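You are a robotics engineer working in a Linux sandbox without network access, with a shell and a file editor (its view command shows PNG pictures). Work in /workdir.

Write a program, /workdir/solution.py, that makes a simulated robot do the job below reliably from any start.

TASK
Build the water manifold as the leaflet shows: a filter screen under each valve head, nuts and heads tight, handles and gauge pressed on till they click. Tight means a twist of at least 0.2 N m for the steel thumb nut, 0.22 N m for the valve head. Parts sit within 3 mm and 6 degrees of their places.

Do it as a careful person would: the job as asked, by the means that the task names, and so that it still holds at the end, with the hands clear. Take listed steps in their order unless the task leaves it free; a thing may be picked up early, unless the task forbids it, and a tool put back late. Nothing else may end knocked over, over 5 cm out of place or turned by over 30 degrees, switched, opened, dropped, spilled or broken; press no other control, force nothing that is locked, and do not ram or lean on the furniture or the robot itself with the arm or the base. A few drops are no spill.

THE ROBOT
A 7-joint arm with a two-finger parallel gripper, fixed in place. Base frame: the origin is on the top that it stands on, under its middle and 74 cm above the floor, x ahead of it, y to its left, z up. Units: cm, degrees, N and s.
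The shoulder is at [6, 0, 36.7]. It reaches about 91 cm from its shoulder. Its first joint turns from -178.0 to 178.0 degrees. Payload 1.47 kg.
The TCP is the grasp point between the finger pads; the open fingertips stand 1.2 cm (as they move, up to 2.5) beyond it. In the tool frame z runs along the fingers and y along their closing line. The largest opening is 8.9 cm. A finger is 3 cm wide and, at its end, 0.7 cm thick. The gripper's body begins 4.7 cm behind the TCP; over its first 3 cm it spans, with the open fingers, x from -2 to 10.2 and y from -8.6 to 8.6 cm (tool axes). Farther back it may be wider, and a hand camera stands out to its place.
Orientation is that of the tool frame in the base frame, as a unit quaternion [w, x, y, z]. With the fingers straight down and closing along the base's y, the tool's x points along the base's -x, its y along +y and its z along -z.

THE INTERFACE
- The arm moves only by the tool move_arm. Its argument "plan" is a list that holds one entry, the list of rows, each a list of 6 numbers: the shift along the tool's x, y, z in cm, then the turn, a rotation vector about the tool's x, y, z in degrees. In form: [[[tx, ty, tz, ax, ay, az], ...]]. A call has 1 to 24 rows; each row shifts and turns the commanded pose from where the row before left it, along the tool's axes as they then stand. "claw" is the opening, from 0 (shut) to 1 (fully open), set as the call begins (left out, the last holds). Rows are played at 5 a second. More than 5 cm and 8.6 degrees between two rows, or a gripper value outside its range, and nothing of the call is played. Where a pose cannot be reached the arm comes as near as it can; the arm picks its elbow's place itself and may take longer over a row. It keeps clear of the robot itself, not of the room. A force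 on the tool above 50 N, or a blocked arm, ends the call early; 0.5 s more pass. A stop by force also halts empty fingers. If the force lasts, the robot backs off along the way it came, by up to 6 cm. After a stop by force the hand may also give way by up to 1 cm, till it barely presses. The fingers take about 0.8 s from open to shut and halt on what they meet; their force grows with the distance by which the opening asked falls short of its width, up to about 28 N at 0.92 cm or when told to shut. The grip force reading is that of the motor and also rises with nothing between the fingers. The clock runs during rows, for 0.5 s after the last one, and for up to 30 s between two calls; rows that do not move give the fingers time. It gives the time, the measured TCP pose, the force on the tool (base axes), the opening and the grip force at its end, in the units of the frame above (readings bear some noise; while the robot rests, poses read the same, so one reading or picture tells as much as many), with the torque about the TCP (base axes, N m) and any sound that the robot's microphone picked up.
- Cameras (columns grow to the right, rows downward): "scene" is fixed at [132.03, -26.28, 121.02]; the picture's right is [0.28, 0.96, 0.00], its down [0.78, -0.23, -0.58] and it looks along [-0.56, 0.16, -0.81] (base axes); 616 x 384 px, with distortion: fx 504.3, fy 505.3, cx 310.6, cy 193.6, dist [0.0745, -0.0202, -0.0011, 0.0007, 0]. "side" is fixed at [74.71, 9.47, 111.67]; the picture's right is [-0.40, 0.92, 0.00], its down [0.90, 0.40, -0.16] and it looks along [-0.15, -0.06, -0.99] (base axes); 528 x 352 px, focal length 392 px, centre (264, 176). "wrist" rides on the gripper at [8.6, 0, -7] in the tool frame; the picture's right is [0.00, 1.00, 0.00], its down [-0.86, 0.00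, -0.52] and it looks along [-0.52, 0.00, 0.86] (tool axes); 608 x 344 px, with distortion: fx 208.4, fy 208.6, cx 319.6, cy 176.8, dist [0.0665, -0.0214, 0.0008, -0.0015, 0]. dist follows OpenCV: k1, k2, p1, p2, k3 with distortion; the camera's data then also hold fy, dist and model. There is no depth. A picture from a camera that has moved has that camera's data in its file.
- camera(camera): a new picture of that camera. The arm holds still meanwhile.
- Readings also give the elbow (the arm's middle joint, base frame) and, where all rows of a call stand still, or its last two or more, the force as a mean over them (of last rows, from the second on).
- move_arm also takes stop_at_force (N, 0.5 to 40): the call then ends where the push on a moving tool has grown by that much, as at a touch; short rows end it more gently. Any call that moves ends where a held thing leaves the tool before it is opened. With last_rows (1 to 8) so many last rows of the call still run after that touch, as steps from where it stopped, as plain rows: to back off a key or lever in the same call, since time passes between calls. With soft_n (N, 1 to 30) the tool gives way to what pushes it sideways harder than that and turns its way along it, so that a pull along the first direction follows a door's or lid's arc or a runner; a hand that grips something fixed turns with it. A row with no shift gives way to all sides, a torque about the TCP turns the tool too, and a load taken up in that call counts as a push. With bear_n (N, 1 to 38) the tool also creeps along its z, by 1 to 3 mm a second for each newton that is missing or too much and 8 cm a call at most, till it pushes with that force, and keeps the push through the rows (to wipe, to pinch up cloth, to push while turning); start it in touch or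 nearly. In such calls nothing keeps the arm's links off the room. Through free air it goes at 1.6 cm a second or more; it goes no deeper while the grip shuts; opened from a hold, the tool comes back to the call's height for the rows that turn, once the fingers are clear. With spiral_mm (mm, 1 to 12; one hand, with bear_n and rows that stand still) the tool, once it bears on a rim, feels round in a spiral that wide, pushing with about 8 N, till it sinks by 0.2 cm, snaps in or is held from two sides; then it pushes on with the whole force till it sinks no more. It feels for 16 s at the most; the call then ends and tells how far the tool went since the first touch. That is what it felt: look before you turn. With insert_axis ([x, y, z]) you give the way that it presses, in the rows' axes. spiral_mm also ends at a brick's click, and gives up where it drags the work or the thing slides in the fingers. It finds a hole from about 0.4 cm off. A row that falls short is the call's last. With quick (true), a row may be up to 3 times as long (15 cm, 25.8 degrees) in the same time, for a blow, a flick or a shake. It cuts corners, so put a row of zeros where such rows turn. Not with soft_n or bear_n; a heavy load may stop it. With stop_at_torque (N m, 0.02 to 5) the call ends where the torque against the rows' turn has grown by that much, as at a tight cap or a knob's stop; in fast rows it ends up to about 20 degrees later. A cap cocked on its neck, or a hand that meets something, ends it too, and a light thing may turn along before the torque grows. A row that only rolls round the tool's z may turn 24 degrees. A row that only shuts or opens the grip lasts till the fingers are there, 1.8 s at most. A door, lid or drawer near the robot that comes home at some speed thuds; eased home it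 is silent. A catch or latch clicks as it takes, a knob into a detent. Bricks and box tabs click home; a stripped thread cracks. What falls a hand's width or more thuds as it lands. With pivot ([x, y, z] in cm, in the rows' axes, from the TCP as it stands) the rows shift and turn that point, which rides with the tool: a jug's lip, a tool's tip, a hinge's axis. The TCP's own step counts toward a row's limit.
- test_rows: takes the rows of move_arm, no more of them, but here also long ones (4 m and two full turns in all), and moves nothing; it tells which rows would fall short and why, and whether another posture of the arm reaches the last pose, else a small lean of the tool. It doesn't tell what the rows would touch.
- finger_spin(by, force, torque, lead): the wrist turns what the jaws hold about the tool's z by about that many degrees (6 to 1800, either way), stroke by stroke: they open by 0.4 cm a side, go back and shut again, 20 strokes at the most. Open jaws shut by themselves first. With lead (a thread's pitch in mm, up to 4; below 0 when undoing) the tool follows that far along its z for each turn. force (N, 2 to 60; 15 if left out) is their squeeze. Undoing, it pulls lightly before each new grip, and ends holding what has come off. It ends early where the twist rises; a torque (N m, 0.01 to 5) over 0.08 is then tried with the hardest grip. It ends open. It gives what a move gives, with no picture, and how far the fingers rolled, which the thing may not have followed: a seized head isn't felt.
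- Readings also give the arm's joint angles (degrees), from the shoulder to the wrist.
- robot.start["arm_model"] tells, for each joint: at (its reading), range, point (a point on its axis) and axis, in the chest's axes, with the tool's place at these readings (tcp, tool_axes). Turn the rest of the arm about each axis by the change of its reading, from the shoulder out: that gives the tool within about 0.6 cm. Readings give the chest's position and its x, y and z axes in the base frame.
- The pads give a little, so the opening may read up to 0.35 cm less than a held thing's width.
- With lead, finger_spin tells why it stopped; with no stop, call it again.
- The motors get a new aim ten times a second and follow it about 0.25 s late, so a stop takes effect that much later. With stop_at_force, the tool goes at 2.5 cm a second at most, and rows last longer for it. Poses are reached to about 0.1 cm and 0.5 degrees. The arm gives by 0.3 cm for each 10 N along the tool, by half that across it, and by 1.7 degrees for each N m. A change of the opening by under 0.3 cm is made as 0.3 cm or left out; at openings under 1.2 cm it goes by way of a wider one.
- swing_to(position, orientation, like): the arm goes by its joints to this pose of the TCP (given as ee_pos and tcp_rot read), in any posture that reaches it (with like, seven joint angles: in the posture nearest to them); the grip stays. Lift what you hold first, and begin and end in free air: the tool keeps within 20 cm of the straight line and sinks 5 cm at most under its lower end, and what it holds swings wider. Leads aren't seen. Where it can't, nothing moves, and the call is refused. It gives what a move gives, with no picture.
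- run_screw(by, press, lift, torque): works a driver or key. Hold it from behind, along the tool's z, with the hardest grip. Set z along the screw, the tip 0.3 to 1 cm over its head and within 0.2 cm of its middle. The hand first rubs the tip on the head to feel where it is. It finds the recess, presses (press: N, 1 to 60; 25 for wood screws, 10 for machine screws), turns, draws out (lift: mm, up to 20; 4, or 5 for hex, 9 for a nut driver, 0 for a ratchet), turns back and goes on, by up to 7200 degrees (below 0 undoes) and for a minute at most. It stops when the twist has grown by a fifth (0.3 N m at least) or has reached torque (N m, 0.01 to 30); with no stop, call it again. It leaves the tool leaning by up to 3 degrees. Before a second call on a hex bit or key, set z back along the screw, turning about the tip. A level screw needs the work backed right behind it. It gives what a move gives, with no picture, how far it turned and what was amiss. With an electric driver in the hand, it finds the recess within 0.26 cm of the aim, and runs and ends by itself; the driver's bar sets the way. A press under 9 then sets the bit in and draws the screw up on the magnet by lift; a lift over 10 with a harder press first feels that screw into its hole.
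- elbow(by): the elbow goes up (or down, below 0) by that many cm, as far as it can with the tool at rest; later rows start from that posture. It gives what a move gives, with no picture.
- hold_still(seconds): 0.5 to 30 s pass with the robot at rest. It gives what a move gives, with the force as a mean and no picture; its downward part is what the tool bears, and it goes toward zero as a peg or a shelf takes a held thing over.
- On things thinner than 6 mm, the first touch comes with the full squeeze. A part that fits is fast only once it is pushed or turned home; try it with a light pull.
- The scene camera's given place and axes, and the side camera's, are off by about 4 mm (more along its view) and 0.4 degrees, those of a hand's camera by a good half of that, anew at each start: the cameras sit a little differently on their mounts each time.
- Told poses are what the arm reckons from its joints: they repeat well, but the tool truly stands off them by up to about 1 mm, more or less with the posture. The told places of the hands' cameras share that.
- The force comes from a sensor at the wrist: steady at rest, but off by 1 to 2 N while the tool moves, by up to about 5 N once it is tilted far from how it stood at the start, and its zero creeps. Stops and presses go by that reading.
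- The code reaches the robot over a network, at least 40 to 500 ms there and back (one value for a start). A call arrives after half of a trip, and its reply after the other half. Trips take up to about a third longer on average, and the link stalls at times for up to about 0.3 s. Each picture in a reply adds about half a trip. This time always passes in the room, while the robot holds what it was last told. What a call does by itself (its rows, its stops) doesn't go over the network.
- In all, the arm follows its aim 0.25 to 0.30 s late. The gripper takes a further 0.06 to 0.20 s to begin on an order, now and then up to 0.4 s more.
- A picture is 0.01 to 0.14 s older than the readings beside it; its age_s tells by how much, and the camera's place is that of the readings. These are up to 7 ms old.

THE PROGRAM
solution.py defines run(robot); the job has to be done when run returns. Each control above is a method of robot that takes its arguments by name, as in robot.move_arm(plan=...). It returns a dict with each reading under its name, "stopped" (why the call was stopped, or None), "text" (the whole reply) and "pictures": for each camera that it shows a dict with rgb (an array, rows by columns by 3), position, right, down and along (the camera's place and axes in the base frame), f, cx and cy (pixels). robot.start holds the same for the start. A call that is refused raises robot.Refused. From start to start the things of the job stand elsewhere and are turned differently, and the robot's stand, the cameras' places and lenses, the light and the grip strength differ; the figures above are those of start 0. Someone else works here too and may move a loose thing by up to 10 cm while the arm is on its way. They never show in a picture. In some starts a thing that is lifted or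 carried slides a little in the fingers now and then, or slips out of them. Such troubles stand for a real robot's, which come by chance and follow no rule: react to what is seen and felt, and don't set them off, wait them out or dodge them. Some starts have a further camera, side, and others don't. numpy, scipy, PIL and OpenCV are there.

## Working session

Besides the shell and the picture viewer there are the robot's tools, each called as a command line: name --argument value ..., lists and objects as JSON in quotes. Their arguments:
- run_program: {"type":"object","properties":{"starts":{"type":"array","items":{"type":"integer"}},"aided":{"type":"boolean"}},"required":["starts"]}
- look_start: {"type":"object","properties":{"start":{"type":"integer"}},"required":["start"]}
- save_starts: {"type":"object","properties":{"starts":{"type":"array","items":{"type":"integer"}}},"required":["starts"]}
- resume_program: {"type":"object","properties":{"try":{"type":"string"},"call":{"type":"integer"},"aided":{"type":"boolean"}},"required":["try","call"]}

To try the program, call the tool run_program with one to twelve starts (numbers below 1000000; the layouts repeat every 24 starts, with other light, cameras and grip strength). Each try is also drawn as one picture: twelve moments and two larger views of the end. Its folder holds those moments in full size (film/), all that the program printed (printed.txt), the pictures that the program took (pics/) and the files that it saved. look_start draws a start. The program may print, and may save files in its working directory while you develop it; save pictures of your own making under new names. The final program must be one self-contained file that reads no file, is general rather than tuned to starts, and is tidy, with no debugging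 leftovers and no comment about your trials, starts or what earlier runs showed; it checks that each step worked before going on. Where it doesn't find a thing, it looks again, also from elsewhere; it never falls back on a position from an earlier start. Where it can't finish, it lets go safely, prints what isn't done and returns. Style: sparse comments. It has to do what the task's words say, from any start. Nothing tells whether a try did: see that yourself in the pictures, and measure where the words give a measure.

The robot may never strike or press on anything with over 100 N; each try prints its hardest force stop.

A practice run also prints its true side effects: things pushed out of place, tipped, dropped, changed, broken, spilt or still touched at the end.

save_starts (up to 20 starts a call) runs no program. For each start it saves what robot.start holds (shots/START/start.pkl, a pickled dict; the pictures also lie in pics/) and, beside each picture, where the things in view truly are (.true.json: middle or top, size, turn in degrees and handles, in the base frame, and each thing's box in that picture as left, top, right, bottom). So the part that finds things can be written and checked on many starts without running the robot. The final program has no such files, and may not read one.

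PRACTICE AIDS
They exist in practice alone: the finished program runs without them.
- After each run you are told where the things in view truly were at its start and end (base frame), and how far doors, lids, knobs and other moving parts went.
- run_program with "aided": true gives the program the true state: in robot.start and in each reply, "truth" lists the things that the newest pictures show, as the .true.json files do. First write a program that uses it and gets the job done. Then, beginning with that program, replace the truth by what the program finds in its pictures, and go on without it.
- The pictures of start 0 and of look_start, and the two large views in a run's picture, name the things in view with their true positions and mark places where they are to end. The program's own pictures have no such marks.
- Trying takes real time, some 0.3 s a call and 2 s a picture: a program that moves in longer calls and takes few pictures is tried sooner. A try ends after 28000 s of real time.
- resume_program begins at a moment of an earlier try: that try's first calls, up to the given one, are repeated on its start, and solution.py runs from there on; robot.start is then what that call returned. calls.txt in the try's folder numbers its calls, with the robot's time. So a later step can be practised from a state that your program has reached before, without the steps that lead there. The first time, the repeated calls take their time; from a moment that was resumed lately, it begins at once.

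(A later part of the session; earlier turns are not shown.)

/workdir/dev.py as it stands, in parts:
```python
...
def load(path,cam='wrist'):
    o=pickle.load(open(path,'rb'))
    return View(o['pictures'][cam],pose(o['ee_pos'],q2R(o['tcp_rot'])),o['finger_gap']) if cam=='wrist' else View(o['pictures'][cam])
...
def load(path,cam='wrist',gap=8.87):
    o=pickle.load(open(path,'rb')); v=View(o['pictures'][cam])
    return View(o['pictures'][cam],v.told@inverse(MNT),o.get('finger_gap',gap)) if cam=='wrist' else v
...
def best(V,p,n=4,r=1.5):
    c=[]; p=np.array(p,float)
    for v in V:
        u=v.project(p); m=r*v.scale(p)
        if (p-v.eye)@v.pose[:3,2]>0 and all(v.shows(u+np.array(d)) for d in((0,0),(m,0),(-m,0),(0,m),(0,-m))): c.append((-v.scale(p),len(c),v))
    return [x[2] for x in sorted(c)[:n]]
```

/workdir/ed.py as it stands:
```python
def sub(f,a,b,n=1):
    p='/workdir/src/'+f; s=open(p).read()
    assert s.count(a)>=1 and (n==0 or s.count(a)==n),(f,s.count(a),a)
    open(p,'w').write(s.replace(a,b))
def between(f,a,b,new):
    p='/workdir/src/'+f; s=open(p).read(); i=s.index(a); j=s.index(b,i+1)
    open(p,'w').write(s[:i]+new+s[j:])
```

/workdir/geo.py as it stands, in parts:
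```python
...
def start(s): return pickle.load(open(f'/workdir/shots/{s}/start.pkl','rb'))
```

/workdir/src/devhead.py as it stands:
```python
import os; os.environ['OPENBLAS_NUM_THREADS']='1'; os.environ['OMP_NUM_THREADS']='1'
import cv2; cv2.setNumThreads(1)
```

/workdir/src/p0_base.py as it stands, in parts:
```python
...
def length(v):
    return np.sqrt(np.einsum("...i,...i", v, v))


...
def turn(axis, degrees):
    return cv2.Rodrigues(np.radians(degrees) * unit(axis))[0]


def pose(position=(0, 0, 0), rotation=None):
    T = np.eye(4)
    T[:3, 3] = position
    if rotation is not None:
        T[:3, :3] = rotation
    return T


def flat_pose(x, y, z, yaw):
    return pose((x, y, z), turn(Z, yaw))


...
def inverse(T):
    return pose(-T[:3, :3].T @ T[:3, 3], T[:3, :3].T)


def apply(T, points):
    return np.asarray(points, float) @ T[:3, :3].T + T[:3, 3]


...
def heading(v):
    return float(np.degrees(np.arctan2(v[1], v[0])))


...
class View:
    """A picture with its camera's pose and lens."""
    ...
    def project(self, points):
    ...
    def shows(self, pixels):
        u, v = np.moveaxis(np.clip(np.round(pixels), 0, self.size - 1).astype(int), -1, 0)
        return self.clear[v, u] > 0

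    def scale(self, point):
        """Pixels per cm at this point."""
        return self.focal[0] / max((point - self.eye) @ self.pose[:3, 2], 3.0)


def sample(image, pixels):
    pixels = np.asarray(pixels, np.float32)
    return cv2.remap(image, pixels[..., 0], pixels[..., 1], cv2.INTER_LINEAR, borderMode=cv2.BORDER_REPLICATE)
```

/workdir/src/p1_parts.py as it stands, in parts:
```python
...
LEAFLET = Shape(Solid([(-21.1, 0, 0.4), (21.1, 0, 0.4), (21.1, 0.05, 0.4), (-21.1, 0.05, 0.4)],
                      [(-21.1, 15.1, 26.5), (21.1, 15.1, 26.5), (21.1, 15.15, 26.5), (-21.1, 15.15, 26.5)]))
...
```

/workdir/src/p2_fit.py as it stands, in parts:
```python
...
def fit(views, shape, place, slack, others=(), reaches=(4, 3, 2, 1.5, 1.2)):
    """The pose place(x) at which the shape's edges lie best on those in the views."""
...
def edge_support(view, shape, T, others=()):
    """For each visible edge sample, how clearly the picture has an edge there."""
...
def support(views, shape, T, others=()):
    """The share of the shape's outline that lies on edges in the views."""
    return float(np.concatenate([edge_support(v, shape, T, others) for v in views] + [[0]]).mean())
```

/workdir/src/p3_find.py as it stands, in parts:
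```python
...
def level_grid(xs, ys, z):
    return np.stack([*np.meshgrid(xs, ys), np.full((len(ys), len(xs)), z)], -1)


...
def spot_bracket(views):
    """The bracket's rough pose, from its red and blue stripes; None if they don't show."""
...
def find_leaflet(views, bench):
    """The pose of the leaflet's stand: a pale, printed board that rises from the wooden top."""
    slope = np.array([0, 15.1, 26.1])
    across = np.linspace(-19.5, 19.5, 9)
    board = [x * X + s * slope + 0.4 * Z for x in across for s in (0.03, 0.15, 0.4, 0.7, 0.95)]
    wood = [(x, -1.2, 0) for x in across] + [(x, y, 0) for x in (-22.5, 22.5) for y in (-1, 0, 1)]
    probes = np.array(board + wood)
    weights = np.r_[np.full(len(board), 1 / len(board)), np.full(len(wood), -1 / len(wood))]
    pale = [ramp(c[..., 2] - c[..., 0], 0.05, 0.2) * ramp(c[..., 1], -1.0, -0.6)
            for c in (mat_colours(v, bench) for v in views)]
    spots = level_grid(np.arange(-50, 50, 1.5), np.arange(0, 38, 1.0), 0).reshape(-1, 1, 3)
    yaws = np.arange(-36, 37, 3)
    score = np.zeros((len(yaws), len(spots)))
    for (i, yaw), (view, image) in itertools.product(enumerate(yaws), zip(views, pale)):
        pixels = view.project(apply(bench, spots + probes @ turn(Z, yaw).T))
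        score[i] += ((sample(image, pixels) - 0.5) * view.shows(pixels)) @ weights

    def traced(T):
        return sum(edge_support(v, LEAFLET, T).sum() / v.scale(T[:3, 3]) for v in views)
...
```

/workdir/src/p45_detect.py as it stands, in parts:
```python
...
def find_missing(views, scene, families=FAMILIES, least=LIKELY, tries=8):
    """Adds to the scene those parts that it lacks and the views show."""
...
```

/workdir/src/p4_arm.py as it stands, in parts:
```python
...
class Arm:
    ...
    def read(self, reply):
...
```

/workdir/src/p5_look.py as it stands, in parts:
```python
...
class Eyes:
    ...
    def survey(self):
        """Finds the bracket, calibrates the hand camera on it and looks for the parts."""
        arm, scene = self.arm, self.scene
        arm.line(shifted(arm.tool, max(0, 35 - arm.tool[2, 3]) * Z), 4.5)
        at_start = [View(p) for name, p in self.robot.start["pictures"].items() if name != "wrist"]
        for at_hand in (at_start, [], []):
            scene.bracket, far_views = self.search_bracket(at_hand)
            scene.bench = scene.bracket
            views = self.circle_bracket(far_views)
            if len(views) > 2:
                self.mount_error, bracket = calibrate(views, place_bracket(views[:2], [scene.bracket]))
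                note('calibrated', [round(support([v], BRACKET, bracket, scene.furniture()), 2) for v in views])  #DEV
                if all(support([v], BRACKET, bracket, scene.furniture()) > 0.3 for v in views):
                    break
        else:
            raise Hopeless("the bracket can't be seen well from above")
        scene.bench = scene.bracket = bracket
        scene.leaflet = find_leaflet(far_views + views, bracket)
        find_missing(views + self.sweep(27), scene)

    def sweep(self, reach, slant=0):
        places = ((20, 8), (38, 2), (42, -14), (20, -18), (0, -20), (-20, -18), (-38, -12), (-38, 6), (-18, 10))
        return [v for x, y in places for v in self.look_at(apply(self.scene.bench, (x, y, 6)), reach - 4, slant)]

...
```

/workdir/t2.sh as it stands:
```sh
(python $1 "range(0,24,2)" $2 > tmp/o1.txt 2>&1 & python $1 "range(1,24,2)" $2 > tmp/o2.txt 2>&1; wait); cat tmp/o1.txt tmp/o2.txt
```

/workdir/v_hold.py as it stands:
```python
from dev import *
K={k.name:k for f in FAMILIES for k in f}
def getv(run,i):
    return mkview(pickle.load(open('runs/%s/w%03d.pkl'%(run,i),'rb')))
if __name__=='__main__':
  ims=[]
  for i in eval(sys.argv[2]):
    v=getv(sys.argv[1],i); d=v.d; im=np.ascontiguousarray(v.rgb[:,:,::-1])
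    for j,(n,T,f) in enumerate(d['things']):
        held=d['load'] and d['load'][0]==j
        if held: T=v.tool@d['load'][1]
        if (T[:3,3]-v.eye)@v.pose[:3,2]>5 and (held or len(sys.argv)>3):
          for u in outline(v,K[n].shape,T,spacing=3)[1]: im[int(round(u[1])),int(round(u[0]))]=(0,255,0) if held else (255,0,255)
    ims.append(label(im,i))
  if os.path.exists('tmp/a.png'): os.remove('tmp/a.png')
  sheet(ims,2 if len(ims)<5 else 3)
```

```bash
cd /workdir && cat > t12.py <<'E'
from v_hold import *
np.set_printoptions(precision=1,suppress=True)
for L in eval(sys.argv[1]):
    run=[r for r in sorted(glob.glob('runs/01[5678]_*')) if int(r.split('start')[1])%24==L][-1][5:]
    n=min(13,len(glob.glob(f'runs/{run}/w*.pkl'))); W=[getv(run,i) for i in range(n)]; d=W[-1].d; err=inverse(d['told'])@d['pose']
    for v in W: v.pose=v.told@err
    Lf=d['leaflet']
    def traced(T): return sum(edge_support(v, LEAFLET, T).sum() / v.scale(T[:3, 3]) for v in W)
    F=[fit(W,LEAFLET,functools.partial(nudged,Lf@pose((x,0,z))),[5,5,5,1e-5,1e-5,.2],reaches=(8,6,4,3,2,1.5)) for x in(-3,0,3) for z in (0,3)]
    T=max(F,key=traced)
    print(L,run,(inverse(Lf)@T)[:3,3],round(heading((inverse(Lf)@T)[:3,0]),1),round(traced(Lf)),round(traced(T)),round(support(W,LEAFLET,T),2))
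E
timeout 560 sh t2.sh t12.py | sed 's/  */ /g'
```

```text
0 017_start0 [ 0.1 -0. 0. ] 0.0 153 152 0.77
2 016_start26 [ 3.7 -0.1 0.7] 2.2 24 34 0.16
4 018_start4 [ 1. -0.2 0.3] 0.3 130 147 0.84
6 017_start6 [ 0.8 -0. 0. ] -0.1 144 165 0.82
8 018_start8 [-0.3 -0.5 0.2] -0.9 50 124 0.69
10 017_start10 [ 2.1 -0.1 0.1] -0.1 114 122 0.74
12 015_start36 [ 0. -0.1 0.1] 0.0 135 132 0.76
14 018_start14 [-0.1 -0.2 0.2] 0.2 128 133 0.8
16 016_start40 [-0. -0.1 0.1] 0.1 173 164 0.68
18 016_start42 [ 0. -0.1 0.1] -0.0 181 175 0.77
20 016_start44 [ 0. -0.1 0.1] 0.1 140 139 0.79
22 018_start22 [ 0.7 -0.1 0. ] -0.1 122 154 0.78
1 018_start1 [-0.1 0. -0. ] -0.1 132 132 0.86
3 017_start3 [ 0.2 0.2 -0.1] -0.2 111 103 0.65
5 018_start5 [-0.1 -0.1 0.1] 0.1 118 125 0.75
7 018_start7 [ 0. -0.1 0.1] 0.1 157 152 0.76
9 018_start9 [-0. -0.2 0.2] 0.2 119 128 0.81
11 018_start11 [-0.1 -0. 0. ] -0.0 132 133 0.86
13 016_start37 [-0.1 -0.2 0.2] 0.1 112 110 0.68
15 018_start15 [-0. -0. 0.] -0.1 145 146 0.79
17 016_start41 [ 0.3 -0.1 0.1] 0.0 123 129 0.82
19 016_start43 [-0.1 -0.1 0. ] 0.0 127 123 0.73
21 018_start21 [-0.2 -0.1 0.1] 0.1 148 152 0.79
23 018_start23 [0. 0. 0.1] 0.2 145 154 0.82
```

```bash
cd /workdir && python - <<'E'
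from ed import *
f='p3_find.py'
s=open('src/'+f).read(); i=s.index("    spots = level_grid(np.arange(-50, 50, 1.5)")
open('src/'+f,'w').write(s[:i]+'''    yaws, guesses = np.arange(-36, 37, 3), []
    for height in (0, 3.5):
        spots = level_grid(np.arange(-50, 50, 1.5), np.arange(-2, 38, 1.0), height).reshape(-1, 1, 3)
        score = np.zeros((len(yaws), len(spots)))
        for (i, yaw), (view, image) in itertools.product(enumerate(yaws), zip(views, pale)):
            pixels = view.project(apply(bench, spots + probes @ turn(Z, yaw).T))
            score[i] += ((sample(image, pixels) - 0.5) * view.shows(pixels)) @ weights
        for _ in range(6):
            i, j = np.unravel_index(score.argmax(), score.shape)
            score[np.ix_(np.abs(yaws - yaws[i]) < 5, length(spots - spots[j])[:, 0] < 2.5)] = -9
            guesses.append(bench @ flat_pose(*spots[j, 0], yaws[i]))
    return trace_leaflet(views, guesses)


def trace_leaflet(views, guesses):
    """Of the poses fitted from these guesses, the one whose outline the views show best."""
    def shown(T):
        return sum(edge_support(v, LEAFLET, T).sum() / v.scale(T[:3, 3]) for v in views) / (1 + abs(T[2, 3]) / 12)

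    slack, reaches = [5, 5, 0.3, 1e-5, 1e-5, 0.2], (8, 6, 4, 3, 2, 1.5)
    return max((fit(views, LEAFLET, functools.partial(nudged, T), slack, reaches=reaches) for T in guesses), key=shown)
''')
sub('p5_look.py','''        scene.leaflet = find_leaflet(far_views + views, bracket)
        find_missing(views + self.sweep(27), scene)
''','''        scene.leaflet = find_leaflet(far_views + views, bracket)
        views += self.sweep(27)
        scene.leaflet = trace_leaflet(views, [scene.leaflet @ pose((x, y, 0)) for x in (-3, 0, 3) for y in (-1, 0, 1)])
        find_missing(views, scene)
''')
E
cat > t12.py <<'E'
from v_hold import *
np.set_printoptions(precision=1,suppress=True)
for L in eval(sys.argv[1]):
    run=[r for r in sorted(glob.glob('runs/01[5678]_*')) if int(r.split('start')[1])%24==L][-1][5:]
    n=min(13,len(glob.glob(f'runs/{run}/w*.pkl'))); W=[getv(run,i) for i in range(n)]; d=W[-1].d; err=inverse(d['told'])@d['pose']
    st=pickle.load(open(f'shots/{L}/start.pkl','rb')); V=[View(st['pictures']['scene'])]; rough=spot_bracket(V); t0=time.time()
    if rough is None: rough=d['bracket']; print('nospot')
    A=[find_leaflet(V,rough),find_leaflet(V+W[:1],rough)]
    for v in W: v.pose=v.told@err
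    A.append(find_leaflet(V+W[:4],d['bracket']))
    T=trace_leaflet(W, [A[-1] @ pose((x, y, 0)) for x in (-3, 0, 3) for y in (-1, 0, 1)])
    print(L,*[(inverse(T)@a)[:3,3] for a in A],T[2,3].round(1),round(support(W,LEAFLET,T),2),round(time.time()-t0))
E
timeout 560 sh t2.sh t12.py | sed 's/  */ /g'
```

```text
0 [-0.1 0.9 0.4] [ 0.3 1.3 -0.5] [-0.1 0.1 -0.1] 0.0 0.77 7
2 [-1.7 3. -0.3] [ 9.9 -1.2 -0.6] [-3.1 0.5 -0.8] 0.9 0.14 7
4 [-1.1 -0.6 0.1] [ 0.2 -4.2 -0.4] [-0.4 -0.6 0.4] 0.3 0.84 8
6 [-1.1 0.7 -0.3] [-1. 0.4 0. ] [-1. -0. -0.] 0.0 0.82 7
8 [ 0.3 0.8 -0.1] [ 0.3 0.8 -0.1] [0.1 0.2 0.2] 0.2 0.69 7
10 [-1.4 0.5 -0. ] [-1. -0.1 -0.2] [-1.1 0.1 -0.1] 0.1 0.74 7
12 [-7.1 -0.4 -0.3] [-7.6 0.3 -0.6] [ 2.5 0.1 -0.1] 0.1 0.5 7
14 [-6.8 0.1 -0.2] [-6.8 0.1 -0.2] [ 2.5 0.2 -0.2] 0.1 0.48 8
16 [-0.1 0.5 -0.5] [-0.2 0.1 -0.2] [ 0. 0.2 -0.2] 0.1 0.68 8
18 [-0.5 0.8 0.3] [-0.1 0. 0.6] [-0. 0. -0.] 0.1 0.77 7
20 [-2.9 -0.4 -0.2] [-3. 0.1 -0.1] [-3. 0. -0.] 0.1 0.73 7
22 [-0.5 0.6 0.2] [-6.8 -2.8 3.5] [-0. 0.1 -0.1] 0.0 0.78 7
1 [-0.1 -1.1 -0.1] [ 0.8 -4.3 -0. ] [-0. -0.2 0.2] -0.0 0.86 7
3 [0.2 0.6 0.2] [0.2 0.7 0.1] [-0.1 -0.1 0.1] -0.1 0.65 7
5 [-0.6 0.7 -0.2] [-0.6 0.7 -0.2] [0. 0. 0.] 0.1 0.75 7
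7 [ 0.9 0.5 -0. ] [ 0.9 0.4 -0.4] [ 0.7 0.1 -0.1] 0.1 0.7 8
9 [0.2 0.5 0.1] [0.2 0.5 0.1] [ 0. 0.1 -0.1] 0.2 0.8 7
11 [0.1 0. 0.5] [0.1 0. 0.5] [0.1 0. 0. ] 0.0 0.86 7
13 [0.5 1.3 0.2] [0.6 1.2 0.3] [ 0.1 0.1 -0.1] 0.2 0.68 7
15 [-6. 5.1 -0.5] [-4.2 1.4 -0.7] [-3.9 1. -0.4] 0.7 0.29 8
17 [-0. -0.4 -0.3] [ 0.6 0.5 -0.9] [ 0. 0.1 -0. ] 0.1 0.82 7
19 [0.3 0.7 0. ] [0.3 0.7 0.1] [ 4.5 -0.3 0.3] 0.0 0.73 7
21 [ 0.3 0.4 -0.1] [0.2 0.2 0. ] [0.1 0. 0. ] 0.1 0.79 7
23 [ 0.3 0.2 -0.4] [0.1 0.2 0.2] [ 0.1 0.1 -0.1] 0.1 0.82 7
```

```bash
cd /workdir && ls && wc -l src/*.py && cat mk.sh final.sh t2.sh && cat t12.py
```

```text
__pycache__
col.py
dev.py
dimfit.py
e1.py
e2.py
e3.py
e4.py
e5.py
e6.py
e7.py
e8.py
e9.py
ed.py
exlib.py
explib.py
final.sh
geo.py
lg.sh
m1.py
m2.py
m3.py
m4.py
m5.py
mk.sh
pics
recal.py
runs
shots
show.py
solution.py
src
st_hold.py
start0
sv.py
t1.py
t10.py
t11.py
t12.py
t2.sh
t5.py
t7.py
t8.py
t9.py
t_cal.py
t_det.py
t_find.py
t_gap.py
t_hold.py
t_ik.py
t_mat.py
t_plan.py
tmp
truth.py
up.py
v_all.py
v_det.py
v_heat.py
v_hold.py
    2 src/devhead.py
   44 src/devtools.py
  290 src/p0_base.py
  129 src/p1_parts.py
   99 src/p2_fit.py
  109 src/p3_find.py
  208 src/p45_detect.py
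  350 src/p4_arm.py
  275 src/p5_look.py
  207 src/p6_grasp.py
  288 src/p7_job.py
 2001 total
#!/bin/sh
# dev build: mk.sh [extra files]
cd /workdir; cat src/devhead.py src/p*.py src/devtools.py "$@" > solution.py; python -m py_compile solution.py
#!/bin/sh
# final build
cd /workdir; cat src/p*.py | grep -v '#DEV$' > solution.py; python -m py_compile solution.py; awk 'length>120{print FILENAME": "FNR": "length}' solution.py; wc solution.py
(python $1 "range(0,24,2)" $2 > tmp/o1.txt 2>&1 & python $1 "range(1,24,2)" $2 > tmp/o2.txt 2>&1; wait); cat tmp/o1.txt tmp/o2.txt
from v_hold import *
np.set_printoptions(precision=1,suppress=True)
for L in eval(sys.argv[1]):
    run=[r for r in sorted(glob.glob('runs/01[5678]_*')) if int(r.split('start')[1])%24==L][-1][5:]
    n=min(13,len(glob.glob(f'runs/{run}/w*.pkl'))); W=[getv(run,i) for i in range(n)]; d=W[-1].d; err=inverse(d['told'])@d['pose']
    st=pickle.load(open(f'shots/{L}/start.pkl','rb')); V=[View(st['pictures']['scene'])]; rough=spot_bracket(V); t0=time.time()
    if rough is None: rough=d['bracket']; print('nospot')
    A=[find_leaflet(V,rough),find_leaflet(V+W[:1],rough)]
    for v in W: v.pose=v.told@err
    A.append(find_leaflet(V+W[:4],d['bracket']))
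    T=trace_leaflet(W, [A[-1] @ pose((x, y, 0)) for x in (-3, 0, 3) for y in (-1, 0, 1)])
    print(L,*[(inverse(T)@a)[:3,3] for a in A],T[2,3].round(1),round(support(W,LEAFLET,T),2),round(time.time()-t0))
```

```bash
cd /workdir && cat src/p0_base.py src/p1_parts.py src/p2_fit.py
```

```text
"""Builds the water manifold: bars, clamp bars, nuts, screens, valve heads, handles, gauge.

Units are cm, degrees and N. A pose is a 4 x 4 matrix in the base frame.
"""
import collections
import contextlib
import functools
import itertools
import operator

import cv2
import numpy as np
from scipy import ndimage, optimize
from scipy.spatial.transform import Rotation

X, Y, Z = np.eye(3)


class Trouble(Exception):
    """A step did not work out; it may be tried again."""


class Displaced(Trouble):
    """The bracket isn't where it was."""


class Hopeless(Exception):
    """The job can't be carried on."""


# ---------------------------------------------------------------- geometry

def length(v):
    return np.sqrt(np.einsum("...i,...i", v, v))


def unit(v):
    v = np.asarray(v, float)
    return v / np.maximum(length(v), 1e-12)[..., None]


def turn(axis, degrees):
    return cv2.Rodrigues(np.radians(degrees) * unit(axis))[0]


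def pose(position=(0, 0, 0), rotation=None):
    T = np.eye(4)
    T[:3, 3] = position
    if rotation is not None:
        T[:3, :3] = rotation
    return T


def flat_pose(x, y, z, yaw):
    return pose((x, y, z), turn(Z, yaw))


def frame(z, x_hint):
    z = unit(z)
    y = unit(np.cross(z, x_hint))
    return np.column_stack([np.cross(y, z), y, z])


def inverse(T):
    return pose(-T[:3, :3].T @ T[:3, 3], T[:3, :3].T)


def apply(T, points):
    return np.asarray(points, float) @ T[:3, :3].T + T[:3, 3]


def apply_each(poses, points):
    return points @ np.swapaxes(poses[..., :3, :3], -1, -2) + poses[..., None, :3, 3]


def shifted(T, by):
    return pose(T[:3, 3] + by, T[:3, :3])


def nudged(T, twist):
    """T moved by twist[:3] and turned about its own origin by twist[3:] (radians)."""
    return pose(T[:3, 3] + twist[:3], cv2.Rodrigues(np.array(twist[3:], float))[0] @ T[:3, :3])


def rotvec(R):
    return Rotation.from_matrix(R).as_rotvec()


def twist_between(A, B):
    return np.r_[B[:3, 3] - A[:3, 3], rotvec(B[:3, :3] @ A[:3, :3].T)]


def distance(A, B):
    return float(np.linalg.norm(A[:3, 3] - B[:3, 3]))


def angle(a, b):
    return float(np.degrees(np.arccos(np.clip(unit(a) @ unit(b), -1, 1))))


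def rotation_onto(a, b):
    axis = np.cross(a, b)
    return turn(axis if np.linalg.norm(axis) > 1e-9 else X, angle(a, b))


def heading(v):
    return float(np.degrees(np.arctan2(v[1], v[0])))


def wrap(degrees, period=360):
    return (degrees + period / 2) % period - period / 2


class Solid:
    """A convex body between two polygons of equally many corners."""

    def __init__(self, low, high, smooth=False, colour=None):
        self.corners = np.vstack([low, high]).astype(float)
        self.smooth = smooth
        self.colour = colour

    def at(self, T):
        low, high = np.split(apply(T, self.corners), 2)
        return Solid(low, high, self.smooth, self.colour)


def box(x0, x1, y0, y1, z0, z1, colour=None):
    ring = [(x0, y0), (x1, y0), (x1, y1), (x0, y1)]
    return Solid([(*p, z0) for p in ring], [(*p, z1) for p in ring], colour=colour)


def drum(radius, z0, z1, colour=None, sides=24, top=None, phase=0):
    a = np.radians(phase + 360 * np.arange(sides) / sides)
    ring = np.c_[np.cos(a), np.sin(a), np.zeros(sides)]
    return Solid(ring * radius + Z * z0, ring * (top or radius) + Z * z1, sides > 8, colour)


class Shape:
    """A union of convex solids, with their faces and edges."""

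    def __init__(self, *solids):
        self.solids = solids
        normals, offsets, starts, ends, sides, sharp = [], [], [], [], [], []
        for solid in solids:
            low, high = np.split(solid.corners, 2)
            n, first = len(low), len(offsets)
            low_next, high_next = np.roll(low, -1, 0), np.roll(high, -1, 0)
            caps = [np.cross(r[n // 3] - r[0], r[2 * n // 3] - r[0]) for r in (low, high)]
            normal = unit(np.vstack([np.cross(low_next - low, high - low), caps]))
            anchor = np.vstack([low, low[0], high[0]])
            normal *= np.sign(np.sum(normal * (anchor - solid.corners.mean(0)), 1))[:, None]
            starts.append(first)
            normals.extend(normal)
            offsets.extend(np.sum(normal * anchor, 1))
            for i in range(n):
                ends += [(low[i], high[i]), (low[i], low_next[i]), (high[i], high_next[i])]
                sides += [(first + i, first + j) for j in ((i - 1) % n, n, n + 1)]
                sharp += [not solid.smooth, True, True]
        self.normals, self.offsets = np.array(normals), np.array(offsets)
        self.starts, self.ends = np.array(starts), np.array(ends)
        self.sides, self.sharp = np.array(sides), np.array(sharp)
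        self.corners = np.vstack([s.corners for s in solids])
        self.radius = float(np.linalg.norm(self.corners, axis=1).max())

    def gap(self, points):
        """Lower bound of each point's distance from the shape; below 0 inside."""
        heights = points @ self.normals.T - self.offsets
        return np.maximum.reduceat(heights, self.starts, axis=-1).min(-1)

    def hides(self, eye, points, shrink=0.015):
        if len(points) * len(self.offsets) > 2e5:
            return np.concatenate([self.hides(eye, half) for half in np.array_split(points, 2)])
        rate = (points - eye) @ self.normals.T
        rate[np.abs(rate) < 1e-9] = 1e-9
        t = (self.offsets - shrink - self.normals @ eye) / rate
        enter = np.maximum.reduceat(np.where(rate < 0, t, 0), self.starts, axis=1)
        leave = np.minimum.reduceat(np.where(rate > 0, t, 1), self.starts, axis=1)
        return (enter < leave).any(1)

    def along_edges(self, edges, spacing):
        """Evenly spread samples of these edges, as edge numbers and fractions."""
        lengths = length(self.ends[edges, 1] - self.ends[edges, 0])
        total = np.cumsum(lengths)
        marks = np.arange(spacing / 2, total[-1], spacing)
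        k = np.searchsorted(total, marks)
        return edges[k], 1 - (total[k] - marks) / lengths[k]

    def edge_points(self, edges, fraction):
        a, b = self.ends[edges, 0], self.ends[edges, 1]
        return a + (b - a) * fraction[:, None], unit(b - a)

    def visible_edges(self, eye, spacing):
        front = (self.normals @ eye > self.offsets)[self.sides]
        drawn = (front[:, 0] != front[:, 1]) | (self.sharp & front.any(1))
        edges, fraction = self.along_edges(np.flatnonzero(drawn), spacing)
        seen = ~self.hides(eye, self.edge_points(edges, fraction)[0])
        return edges[seen], fraction[seen]

    def wire(self, spacing):
        return self.edge_points(*self.along_edges(np.flatnonzero(self.sharp), spacing))[0]

    def cloud(self):
        return self.wire(0.4)


def tip_depth(gap):
    """How far the fingertips stand beyond the TCP at this opening."""
    return float(np.sqrt(5.5 ** 2 - (gap / 2 - 0.9) ** 2) - 2.99)


def slab(x, y0, y1, z):
    return [(-x, y0, z), (x, y0, z), (x, y1, z), (-x, y1, z)]


def finger_solids(gap):
    tip, inner = tip_depth(gap), gap / 2
    one = [box(-1.55, 1.55, inner, inner + 0.7, tip - 1.7, tip),
           Solid(slab(1.55, inner, inner + 1.25, tip - 4.1), slab(1.55, inner, inner + 1.0, tip - 1.7)),
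           Solid(slab(1.6, inner + 0.2, inner + 3.4, tip - 6.9), slab(1.6, inner + 0.2, inner + 1.9, tip - 3.8)),
           Solid(slab(1.6, 1.2, 5.6, -9.0), slab(1.6, inner + 0.3, inner + 3.9, tip - 5.6))]
    return one + [s.at(flat_pose(0, 0, 0, 180)) for s in one]


class View:
    """A picture with its camera's pose and lens."""

    def __init__(self, picture, tool=None, gap=None):
        self.rgb = np.ascontiguousarray(picture["rgb"])
        axes = np.column_stack([picture[k] for k in ("right", "down", "along")])
        self.told = pose(picture["position"], frame(axes[:, 2], axes[:, 0]))
        self.pose = self.told
        self.focal = np.array([picture["f"], picture.get("fy", picture["f"])])
        self.centre = np.array([picture["cx"], picture["cy"]])
        self.dist = np.array(picture.get("dist", np.zeros(5)), float)
        self.tool = tool
        self.size = np.array(self.rgb.shape[1::-1])
        self.clear = np.zeros(self.rgb.shape[:2], np.uint8)
        self.clear[3:-3, 3:-3] = 1
        if tool is not None:
            self.clear[-20:] = 0
            for solid in finger_solids(gap):
                self.fill(self.clear, apply(tool, solid.corners), 0)
            self.clear = cv2.erode(self.clear, np.ones((7, 7), np.uint8))

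    @property
    def eye(self):
        return self.pose[:3, 3]

    def tones(self):
        return np.log(self.rgb.astype(np.float32) + 60)

    def project(self, points):
        local = (np.asarray(points, float) - self.eye) @ self.pose[:3, :3]
        flat = local[..., :2] / np.maximum(local[..., 2:], 0.5)
        x, y = flat[..., 0], flat[..., 1]
        r2 = np.minimum(x * x + y * y, 3.2)
        k1, k2, p1, p2, k3 = self.dist
        radial = 1 + r2 * (k1 + r2 * (k2 + r2 * k3))
        bent = np.stack([x * radial + 2 * p1 * x * y + p2 * (r2 + 2 * x * x),
                         y * radial + 2 * p2 * x * y + p1 * (r2 + 2 * y * y)], -1)
        return bent * self.focal + self.centre

    def rays(self, pixels):
        bent = (np.asarray(pixels, float).reshape(-1, 1, 2) - self.centre) / self.focal
        flat = cv2.undistortPoints(bent, np.eye(3), self.dist).reshape(-1, 2)
        return unit(np.c_[flat, np.ones(len(flat))]) @ self.pose[:3, :3].T

    def on_level(self, pixels, z):
        rays = self.rays(pixels)
        return self.eye + rays * ((z - self.eye[2]) / np.minimum(rays[:, 2:], -1e-3))

    def fill(self, canvas, points, value):
        pixels = np.clip(self.project(points), -3000, 3000)
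        hull = cv2.convexHull(np.round(pixels * 8).astype(np.int32))
        cv2.fillConvexPoly(canvas, hull, value, shift=3)

    def shows(self, pixels):
        u, v = np.moveaxis(np.clip(np.round(pixels), 0, self.size - 1).astype(int), -1, 0)
        return self.clear[v, u] > 0

    def scale(self, point):
        """Pixels per cm at this point."""
        return self.focal[0] / max((point - self.eye) @ self.pose[:3, 2], 3.0)


def sample(image, pixels):
    pixels = np.asarray(pixels, np.float32)
    return cv2.remap(image, pixels[..., 0], pixels[..., 1], cv2.INTER_LINEAR, borderMode=cv2.BORDER_REPLICATE)


# ---------------------------------------------------------------- the things of the job

MAT_TOP = 1.2
MAT_SPAN = (-42, 42, -18, 14)
TABLE_EDGE = -22.3
BAR_Y, STUD_X, PORT_X, PORT_TOP = 4.4, 10.3, 5.5, 2.7
SEAT_Z, SADDLE_TOP, STUD_TOP = 2.7, 4.6, 7.7
HALF_TURN = flat_pose(0, 0, 0, 180)
ALONG_X = pose(rotation=turn(Y, 90))


def twice(*solids):
    return [*solids, *(s.at(HALF_TURN) for s in solids)]


def hole(radius, z, way=1):
    return drum(radius, z, z + 0.02 * way, "hole", sides=16)


def bracket_shape():
    saddle = twice(box(9.52, 11.1, -7.18, 7.18, 1.7, SEAT_Z, "black"),
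                   box(9.52, 11.1, -3.0, 3.0, SEAT_Z, SADDLE_TOP, "black"),
                   box(9.52, 11.1, 5.8, 7.18, SEAT_Z, SADDLE_TOP, "black"),
                   box(9.52, 11.1, -7.18, -5.8, SEAT_Z, SADDLE_TOP, "black"),
                   drum(0.27, SADDLE_TOP, STUD_TOP, "steel", sides=12).at(pose((STUD_X, 0, 0))))
    return Shape(box(-13.45, 13.45, -9.45, 8.45, MAT_TOP, 1.7, "steel"),
                 box(-8.5, 8.5, 3.2, 5.6, 1.7, 1.72, "red"), box(-2.2, 2.2, 0.3, 1.7, 1.7, 1.72, "red"),
                 box(-8.5, 8.5, -5.6, -3.2, 1.7, 1.72, "blue"), box(-2.2, 2.2, -8.9, -7.5, 1.7, 1.72, "blue"), *saddle)


def bar_shape(colour):
    def octagon(flat, x0, x1, paint):
        return drum(flat / np.cos(np.pi / 8), x0, x1, paint, sides=8, phase=22.5).at(ALONG_X)

    solids = [octagon(1.3, -11.3, 11.3, "brass"),
              *twice(octagon(1.6, 8.1, 9.4, colour), drum(1.2, 11.3, 12.48, "brass").at(ALONG_X))]
    for x in (-PORT_X, PORT_X):
        solids += [s.at(pose((x, 0, 0))) for s in (drum(1.18, 0.6, PORT_TOP, "brass"), hole(0.83, PORT_TOP))]
        solids.append(drum(0.7, 1.3, 2.7, "brass").at(pose((x, 0, 0.2), turn(X, 90))))
    if colour == "blue":
        solids += [drum(0.86, 1.1, PORT_TOP, "brass"), hole(0.56, PORT_TOP)]
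    return Shape(*solids)


def handle_shape(colour):
    ring = np.array([turn(Z, a) @ (1.83, y, 0) for a in (0, 90, 180, 270) for y in (-0.15, 0.15)])
    lobes = Solid(ring - 0.4 * Z, ring + 0.9 * Z, True, colour)
    return Shape(lobes, lobes.at(flat_pose(0, 0, 0, 45)), drum(0.9, -0.9, -0.4, colour),
                 drum(0.71, 0.9, 0.94, "white"), hole(0.38, -0.9, -1))


BRACKET = bracket_shape()
HOT_BAR, COLD_BAR = bar_shape("red"), bar_shape("blue")
CLAMP = Shape(box(-6.6, 6.6, -0.75, 0.75, -0.7, 0.7, "steel"), hole(0.35, 0.7), hole(0.35, -0.7, -1))
NUT = Shape(drum(1.23, -0.4, 0.89, "steel"), drum(0.73, -0.89, -0.4, "steel"), hole(0.29, 0.89), hole(0.29, -0.89, -1))
SCREEN = Shape(drum(0.74, -0.6, 0.6, "mesh"), *(drum(0.75, 0.6 * s, 1.3 * s, "white", top=0.65) for s in (1, -1)))
HEAD = Shape(drum(1.79, -2.45, -0.2, "brass", sides=6, phase=30), drum(1.58, -0.2, 0.15, "brass", top=1.44),
             drum(1.02, 0.15, 1.32, "brass"), drum(0.34, 1.32, 2.42, "brass"), hole(1.28, -2.45, -1))
RED_HANDLE, BLUE_HANDLE = handle_shape("red"), handle_shape("blue")
GAUGE = Shape(drum(1.98, 0.4, 2.0, "black"), drum(1.83, 2.0, 2.04, "white"), drum(0.74, -0.3, 0.4, "brass"),
              drum(0.47, -2.0, -0.3, "brass"))
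RING = Shape(drum(1.6, -0.7, 0.7, "brown"), hole(0.55, 0.7))


def resting(tilts, yaws, spins=(0,), about=Y):
    return [turn(Z, yaw) @ turn(about, tilt) @ turn(Z, spin) for tilt in tilts for yaw in yaws for spin in spins]


class Kind:
    """A sort of part.

    paint and rests: its telling colour and the ways it may lie.
    width and band: its width in the jaws and the span of its z that they may hold.
    floor: the lowest z of the part that the fingertips may reach at its seat.
    heights: its height where it would meet the seat's rim, where it is entered, and where it is home.
    """

    def __init__(self, name, shape, count, paint, rests, width=0, band=(), floor=0, heights=(0, 0, 0), thread=None):
        self.name, self.shape, self.count, self.paint, self.rests = name, shape, count, paint, rests
        self.width, self.band, self.floor, self.thread = width, band, floor, thread
        self.rim, self.entered, self.home = heights
        self.long = shape.radius > 4


Thread = collections.namedtuple("Thread", "lead torque")
ROUND, FINE = range(0, 360, 20), range(0, 360, 6)
HOT, COLD = (Kind(name, shape, 1, "brass", resting([0], FINE), 2.6, (-0.7, 0.55), -1.7, (5.9, 4.1, 4.1))
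             for name, shape in (("hot bar", HOT_BAR), ("cold bar", COLD_BAR)))
CLAMPS = Kind("clamp bar", CLAMP, 2, "pale", resting([0, 90], FINE[:30], about=X) + resting([10], FINE),
              1.5, (-0.5, 0.7), -1.2, (8.4, 6.1, 6.1))
NUTS = Kind("thumb nut", NUT, 2, "pale", resting([0, 180], [0]) + resting([90], ROUND),
            2.4, (-0.4, 0.89), -0.65, (8.6, 8.3, 7.7), Thread(1.0, 0.28))
SCREENS = Kind("filter screen", SCREEN, 4, "pale", resting([0], [0]) + resting([90], ROUND[:9]),
               1.5, (0.2, 1.3), -0.8, (8.1, 6.7, 6.7))
HEADS = Kind("valve head", HEAD, 4, "brass", resting([0], ROUND[:3]) + resting([65, 90, 110, 130], ROUND, [30]),
             3.6, (-1.7, -0.2), -2.2, (9.25, 8.95, 8.2), Thread(2.0, 0.31))
REDS, BLUES = (Kind(paint + " handle", shape, 2, paint, resting([0, 180], [0, 15, 30]) + resting([30, 90], ROUND),
                    3.7, (-0.4, 0.9), -1.6, (11.5, 10.6, 10.5))
               for paint, shape in (("red", RED_HANDLE), ("blue", BLUE_HANDLE)))
GAUGES = Kind("gauge", GAUGE, 1, "pale", resting([0, 180], [0]) + resting([55, 90], ROUND),
              3.9, (0.4, 2.0), -1.0, (8.8, 7.58, 7.35))
RINGS = Kind("ring", RING, 1, "brown", resting([0], [0]))
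FAMILIES = [(HOT, COLD), (GAUGES,), (CLAMPS,), (REDS,), (BLUES,), (HEADS,), (RINGS,), (NUTS, SCREENS)]

BENCH = Shape(box(-150, 150, TABLE_EDGE, 60, -4, 0), box(*MAT_SPAN, 0, MAT_TOP))
LEAFLET = Shape(Solid([(-21.1, 0, 0.4), (21.1, 0, 0.4), (21.1, 0.05, 0.4), (-21.1, 0.05, 0.4)],
                      [(-21.1, 15.1, 26.5), (21.1, 15.1, 26.5), (21.1, 15.15, 26.5), (-21.1, 15.15, 26.5)]))
LEAFLET_STAND = Shape(Solid([(-21.2, -0.3, 0), (21.2, -0.3, 0), (21.2, 17, 0), (-21.2, 17, 0)],
                            [(-21.2, 15.1, 26.7), (21.2, 15.1, 26.7), (21.2, 17, 26.7), (-21.2, 17, 26.7)]))
SHOULDER = np.array([6.0, 0.0, 36.7])
STAND = Shape(box(-18, 12.5, -13.3, 22.2, 6.8, 10), drum(10, 0, 7, sides=12),
              drum(6.4, 10, 12, sides=12).at(pose((6, 0, 0))),
              drum(5.2, 12, 32, sides=12).at(pose((6, 0, 0))),
              drum(3.5, 10, 120, sides=12).at(pose((-10.9, 16.5, 0))))
CAMERA_MOUNT = pose((8.55, 0, -7.03), frame((-0.517, 0, 0.856), Y))


@functools.lru_cache(None)
def hand_model(gap):
    """The hand's shape and points on its edges, in the tool frame."""
    tip, inner = tip_depth(gap), gap / 2
    wedge = Solid(slab(1.55, inner, inner + 2.9, tip - 6), slab(1.55, inner, inner + 0.7, tip))
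    shape = Shape(*twice(wedge, *finger_solids(gap)[2:4]),
                  box(-2, 2, -3, 3, -7.7, -4.7), box(-3.9, 3.9, -5.5, 5.5, -15, -7.7),
                  box(-5.6, -3.9, -2, 2, -14.5, -8), box(3.9, 8, -1.2, 1.2, -14.5, -8),
                  box(-2.2, 2.2, -2.2, 2.2, -2.7, 0).at(CAMERA_MOUNT), drum(4.4, -26, -15, sides=8))
    return shape, np.vstack([shape.corners, shape.wire(2.0)])


# ---------------------------------------------------------------- fitting shapes to pictures

def outline(view, shape, T, others=(), spacing=1.5):
    """Visible edge samples of a shape: local points, pixels and pixel normals."""
    edges, fraction = shape.visible_edges(apply(inverse(T), view.eye), spacing / view.scale(T[:3, 3]))
    local, tangent = shape.edge_points(edges, fraction)
    points = apply(T, local)
    pixels = view.project(points)
    run = view.project(apply(T, local + 0.05 * tangent)) - pixels
    keep = view.shows(pixels) & (np.linalg.norm(run, axis=1) > 0.012 * view.scale(T[:3, 3]))
    for other, place in others:
        back = inverse(place)
        keep &= ~other.hides(apply(back, view.eye), apply(back, points))
    outline.last = edges[keep], fraction[keep]  #DEV
    return local[keep], pixels[keep], unit(run[keep])[:, ::-1] * (1, -1)


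def find_edges(view, pixels, normals, reach, faint=0.14):
    """The likeliest step in colour along each normal: where it lies and how clear it is."""
    steps = np.arange(-np.ceil(reach) - 1, np.ceil(reach) + 1.01, 0.5)
    line = pixels[:, None] + normals[:, None] * steps[:, None]
    side = 0.7 * normals[:, None, ::-1] * (1, -1)
    left, right = sample(view.tones, line - side), sample(view.tones, line + side)
    slope = length((left + right)[:, 2:] - (left + right)[:, :-2]) / 2
    askew = length(left - right)[:, 2:-2]
    before, middle, after = slope[:, :-2], slope[:, 1:-1], slope[:, 2:]
    offset = steps[2:-2] + 0.25 * (before - after) / np.minimum(before - 2 * middle + after, -1e-6)
    clarity = middle ** 2 / (middle ** 2 + faint ** 2 + 2 * askew ** 2) * ((middle >= before) & (middle > after))
    best = np.argmax(clarity * middle ** 0.3 * np.exp(-np.minimum((offset / reach) ** 2, 30)), 1)
    rows = np.arange(len(best))
    return np.clip(offset[rows, best], -2 * reach, 2 * reach), clarity[rows, best]


def match_edges(view, shape, T, reach, others=()):
    local, pixels, normals = outline(view, shape, T, others)
    if not len(local):
        return local, pixels, normals, np.zeros(0)
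    offset, clarity = find_edges(view, pixels, normals, reach)
    return local, pixels + normals * offset[:, None], normals, clarity


def edge_errors(view, T, marks):
    local, pixels, normals, _ = marks
    return np.sum((view.project(apply(T, local)) - pixels) * normals, 1)


def robust_step(errors, x, weights, spread, slack):
    """Gauss-Newton steps on errors(x), with x held to about +-slack."""
    base = errors(x)
    J = np.column_stack([(errors(x + d) - base) / 1e-4 for d in 1e-4 * np.eye(len(x))])
    prior = np.diag((2.0 / np.asarray(slack, float)) ** 2)
    step = np.zeros(len(x))
    for _ in range(4):
        w = weights / (1 + ((base + J @ step) / spread) ** 2)
        step = -np.linalg.solve(J.T @ (J * w[:, None]) + prior, J.T @ (w * base) + prior @ x)
    return x + step


def fit(views, shape, place, slack, others=(), reaches=(4, 3, 2, 1.5, 1.2)):
    """The pose place(x) at which the shape's edges lie best on those in the views."""
    x = np.zeros(len(slack))
    for reach in reaches:
        marks = [match_edges(v, shape, place(x), reach, others) for v in views]

        def errors(trial):
            T = place(trial)
            return np.concatenate([edge_errors(v, T, m) for v, m in zip(views, marks)])

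        x = robust_step(errors, x, np.concatenate([m[3] for m in marks]), 0.4 * reach, slack)
    return place(x)


def sliding(T):
    """Poses that differ from T by a level shift and a turn about the vertical."""
    return lambda x: nudged(T, np.array([x[0], x[1], 0, 0, 0, x[2]]))


def refit(views, shape, T, others=(), cm=0.6, degrees=20, **options):
    slack = [cm] * 3 + [np.radians(degrees)] * 3
    return fit(views, shape, functools.partial(nudged, T), slack, others, **options)


def edge_support(view, shape, T, others=()):
    """For each visible edge sample, how clearly the picture has an edge there."""
    _, pixels, normals = outline(view, shape, T, others)
    if not len(pixels):
        return np.zeros(0)
    offset, clarity = find_edges(view, pixels, normals, 2)
    weighted = normals.T * clarity
    shift = np.linalg.solve(weighted @ normals + np.eye(2), weighted @ offset)
    offset, clarity = find_edges(view, pixels + shift, normals, 1.5, faint=0.07)
    return clarity * np.exp(-(offset / 0.8) ** 2)


def support(views, shape, T, others=()):
    """The share of the shape's outline that lies on edges in the views."""
    return float(np.concatenate([edge_support(v, shape, T, others) for v in views] + [[0]]).mean())
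```

```bash
cd /workdir && cat src/p3_find.py
```

```text
# ---------------------------------------------------------------- finding the bracket and the leaflet

def ramp(value, low, high):
    return np.clip((value - low) / (high - low), 0, 1)


def level_grid(xs, ys, z):
    return np.stack([*np.meshgrid(xs, ys), np.full((len(ys), len(xs)), z)], -1)


def log_colours(view):
    return np.log(cv2.GaussianBlur(view.rgb.astype(np.float32), (0, 0), 0.6) + 8)


def spot_bracket(views):
    """The bracket's rough pose, from its red and blue stripes; None if they don't show."""
    xs, ys = np.arange(-30, 100, 0.5), np.arange(-85, 85, 0.5)
    grid = level_grid(xs, ys, 1.7)
    maps = []
    for view in views:
        pixels = view.project(grid)
        r, g, b = np.moveaxis(sample(log_colours(view), pixels), -1, 0) * view.shows(pixels)
        maps.append((ramp(r - g - np.abs(g - b), 0.15, 0.5), ramp(b - r, 0.2, 0.55)))
    best = (0.4, None)
    offsets = level_grid(*[np.arange(-14, 14.1, 0.5)] * 2, 0)
    for yaw in range(0, 360, 4):
        local = offsets @ turn(Z, yaw)
        stripes = [(np.abs(local[..., 0]) < 8.5) & (np.abs(local[..., 1] - y) < 1.2) for y in (BAR_Y, -BAR_Y)]
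        plate = (np.abs(local[..., 0]) < 11) & (np.abs(local[..., 1]) < 8)
        kernels = [s / s.sum() - 1.5 * (plate & ~s) / (plate & ~s).sum() for s in stripes]
        score = np.zeros(grid.shape[:2])
        for colours in maps:
            red, blue = (np.maximum(cv2.filter2D(c, -1, k), 0) for c, k in zip(colours, kernels))
            score += red * blue
        row, column = np.unravel_index(score.argmax(), score.shape)
        if score[row, column] > best[0]:
            best = (score[row, column], flat_pose(xs[column], ys[row], 0, yaw))
    return best[1]


def place_bracket(views, guesses, shape=BRACKET):
    starts = [T @ pose((x, y, 0)) for T in guesses for x in np.arange(-2.4, 2.5, 0.8) for y in (-0.4, 0.4)]
    fits = [fit(views, shape, sliding(T), [3, 3, 0.2], reaches=(8, 5, 3)) for T in starts]
    return max(fits, key=lambda T: support(views, shape, T))


def calibrate(views, bracket):
    """The hand camera's error of mounting and the bracket's pose, fitted together."""
    def settle(x):
        error = nudged(np.eye(4), x[3:])
        for view in views:
            view.pose = view.told @ error
        return error, sliding(bracket)(x)

    x = np.zeros(9)
    for reach in (7, 5, 4, 3, 2, 1.5, 1.2, 1.2):
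        marks = [match_edges(v, BRACKET, settle(x)[1], reach) for v in views]

        def errors(trial):
            T = settle(trial)[1]
            return np.concatenate([edge_errors(v, T, m) for v, m in zip(views, marks)])

        x = robust_step(errors, x, np.concatenate([m[3] for m in marks]), 0.4 * reach,
                        [3, 3, 0.2] + [0.5] * 3 + [0.012] * 3)
    return settle(x)


def mat_colours(view, bench):
    """The picture's log colours relative to those of the mat."""
    colours = log_colours(view)
    spots = level_grid(np.arange(-41, 41.1, 1), np.arange(-17, 13.1, 1), MAT_TOP)
    pixels = view.project(apply(bench, spots))
    bare = view.shows(pixels) & ((np.abs(spots[..., 0]) > 15) | (np.abs(spots[..., 1]) > 11))
    return colours - np.median(sample(colours, pixels)[bare] if bare.sum() > 20 else colours.reshape(-1, 3), 0)


def find_leaflet(views, bench):
    """The pose of the leaflet's stand: a pale, printed board that rises from the wooden top."""
    slope = np.array([0, 15.1, 26.1])
    across = np.linspace(-19.5, 19.5, 9)
    board = [x * X + s * slope + 0.4 * Z for x in across for s in (0.03, 0.15, 0.4, 0.7, 0.95)]
    wood = [(x, -1.2, 0) for x in across] + [(x, y, 0) for x in (-22.5, 22.5) for y in (-1, 0, 1)]
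    probes = np.array(board + wood)
    weights = np.r_[np.full(len(board), 1 / len(board)), np.full(len(wood), -1 / len(wood))]
    pale = [ramp(c[..., 2] - c[..., 0], 0.05, 0.2) * ramp(c[..., 1], -1.0, -0.6)
            for c in (mat_colours(v, bench) for v in views)]
    yaws, guesses = np.arange(-36, 37, 3), []
    for height in (0, 3.5):
        spots = level_grid(np.arange(-50, 50, 1.5), np.arange(-2, 38, 1.0), height).reshape(-1, 1, 3)
        score = np.zeros((len(yaws), len(spots)))
        for (i, yaw), (view, image) in itertools.product(enumerate(yaws), zip(views, pale)):
            pixels = view.project(apply(bench, spots + probes @ turn(Z, yaw).T))
            score[i] += ((sample(image, pixels) - 0.5) * view.shows(pixels)) @ weights
        for _ in range(6):
            i, j = np.unravel_index(score.argmax(), score.shape)
            score[np.ix_(np.abs(yaws - yaws[i]) < 5, length(spots - spots[j])[:, 0] < 2.5)] = -9
            guesses.append(bench @ flat_pose(*spots[j, 0], yaws[i]))
    return trace_leaflet(views, guesses)


def trace_leaflet(views, guesses):
    """Of the poses fitted from these guesses, the one whose outline the views show best."""
    def shown(T):
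        return sum(edge_support(v, LEAFLET, T).sum() / v.scale(T[:3, 3]) for v in views) / (1 + abs(T[2, 3]) / 12)

    slack, reaches = [5, 5, 0.3, 1e-5, 1e-5, 0.2], (8, 6, 4, 3, 2, 1.5)
    return max((fit(views, LEAFLET, functools.partial(nudged, T), slack, reaches=reaches) for T in guesses), key=shown)
```

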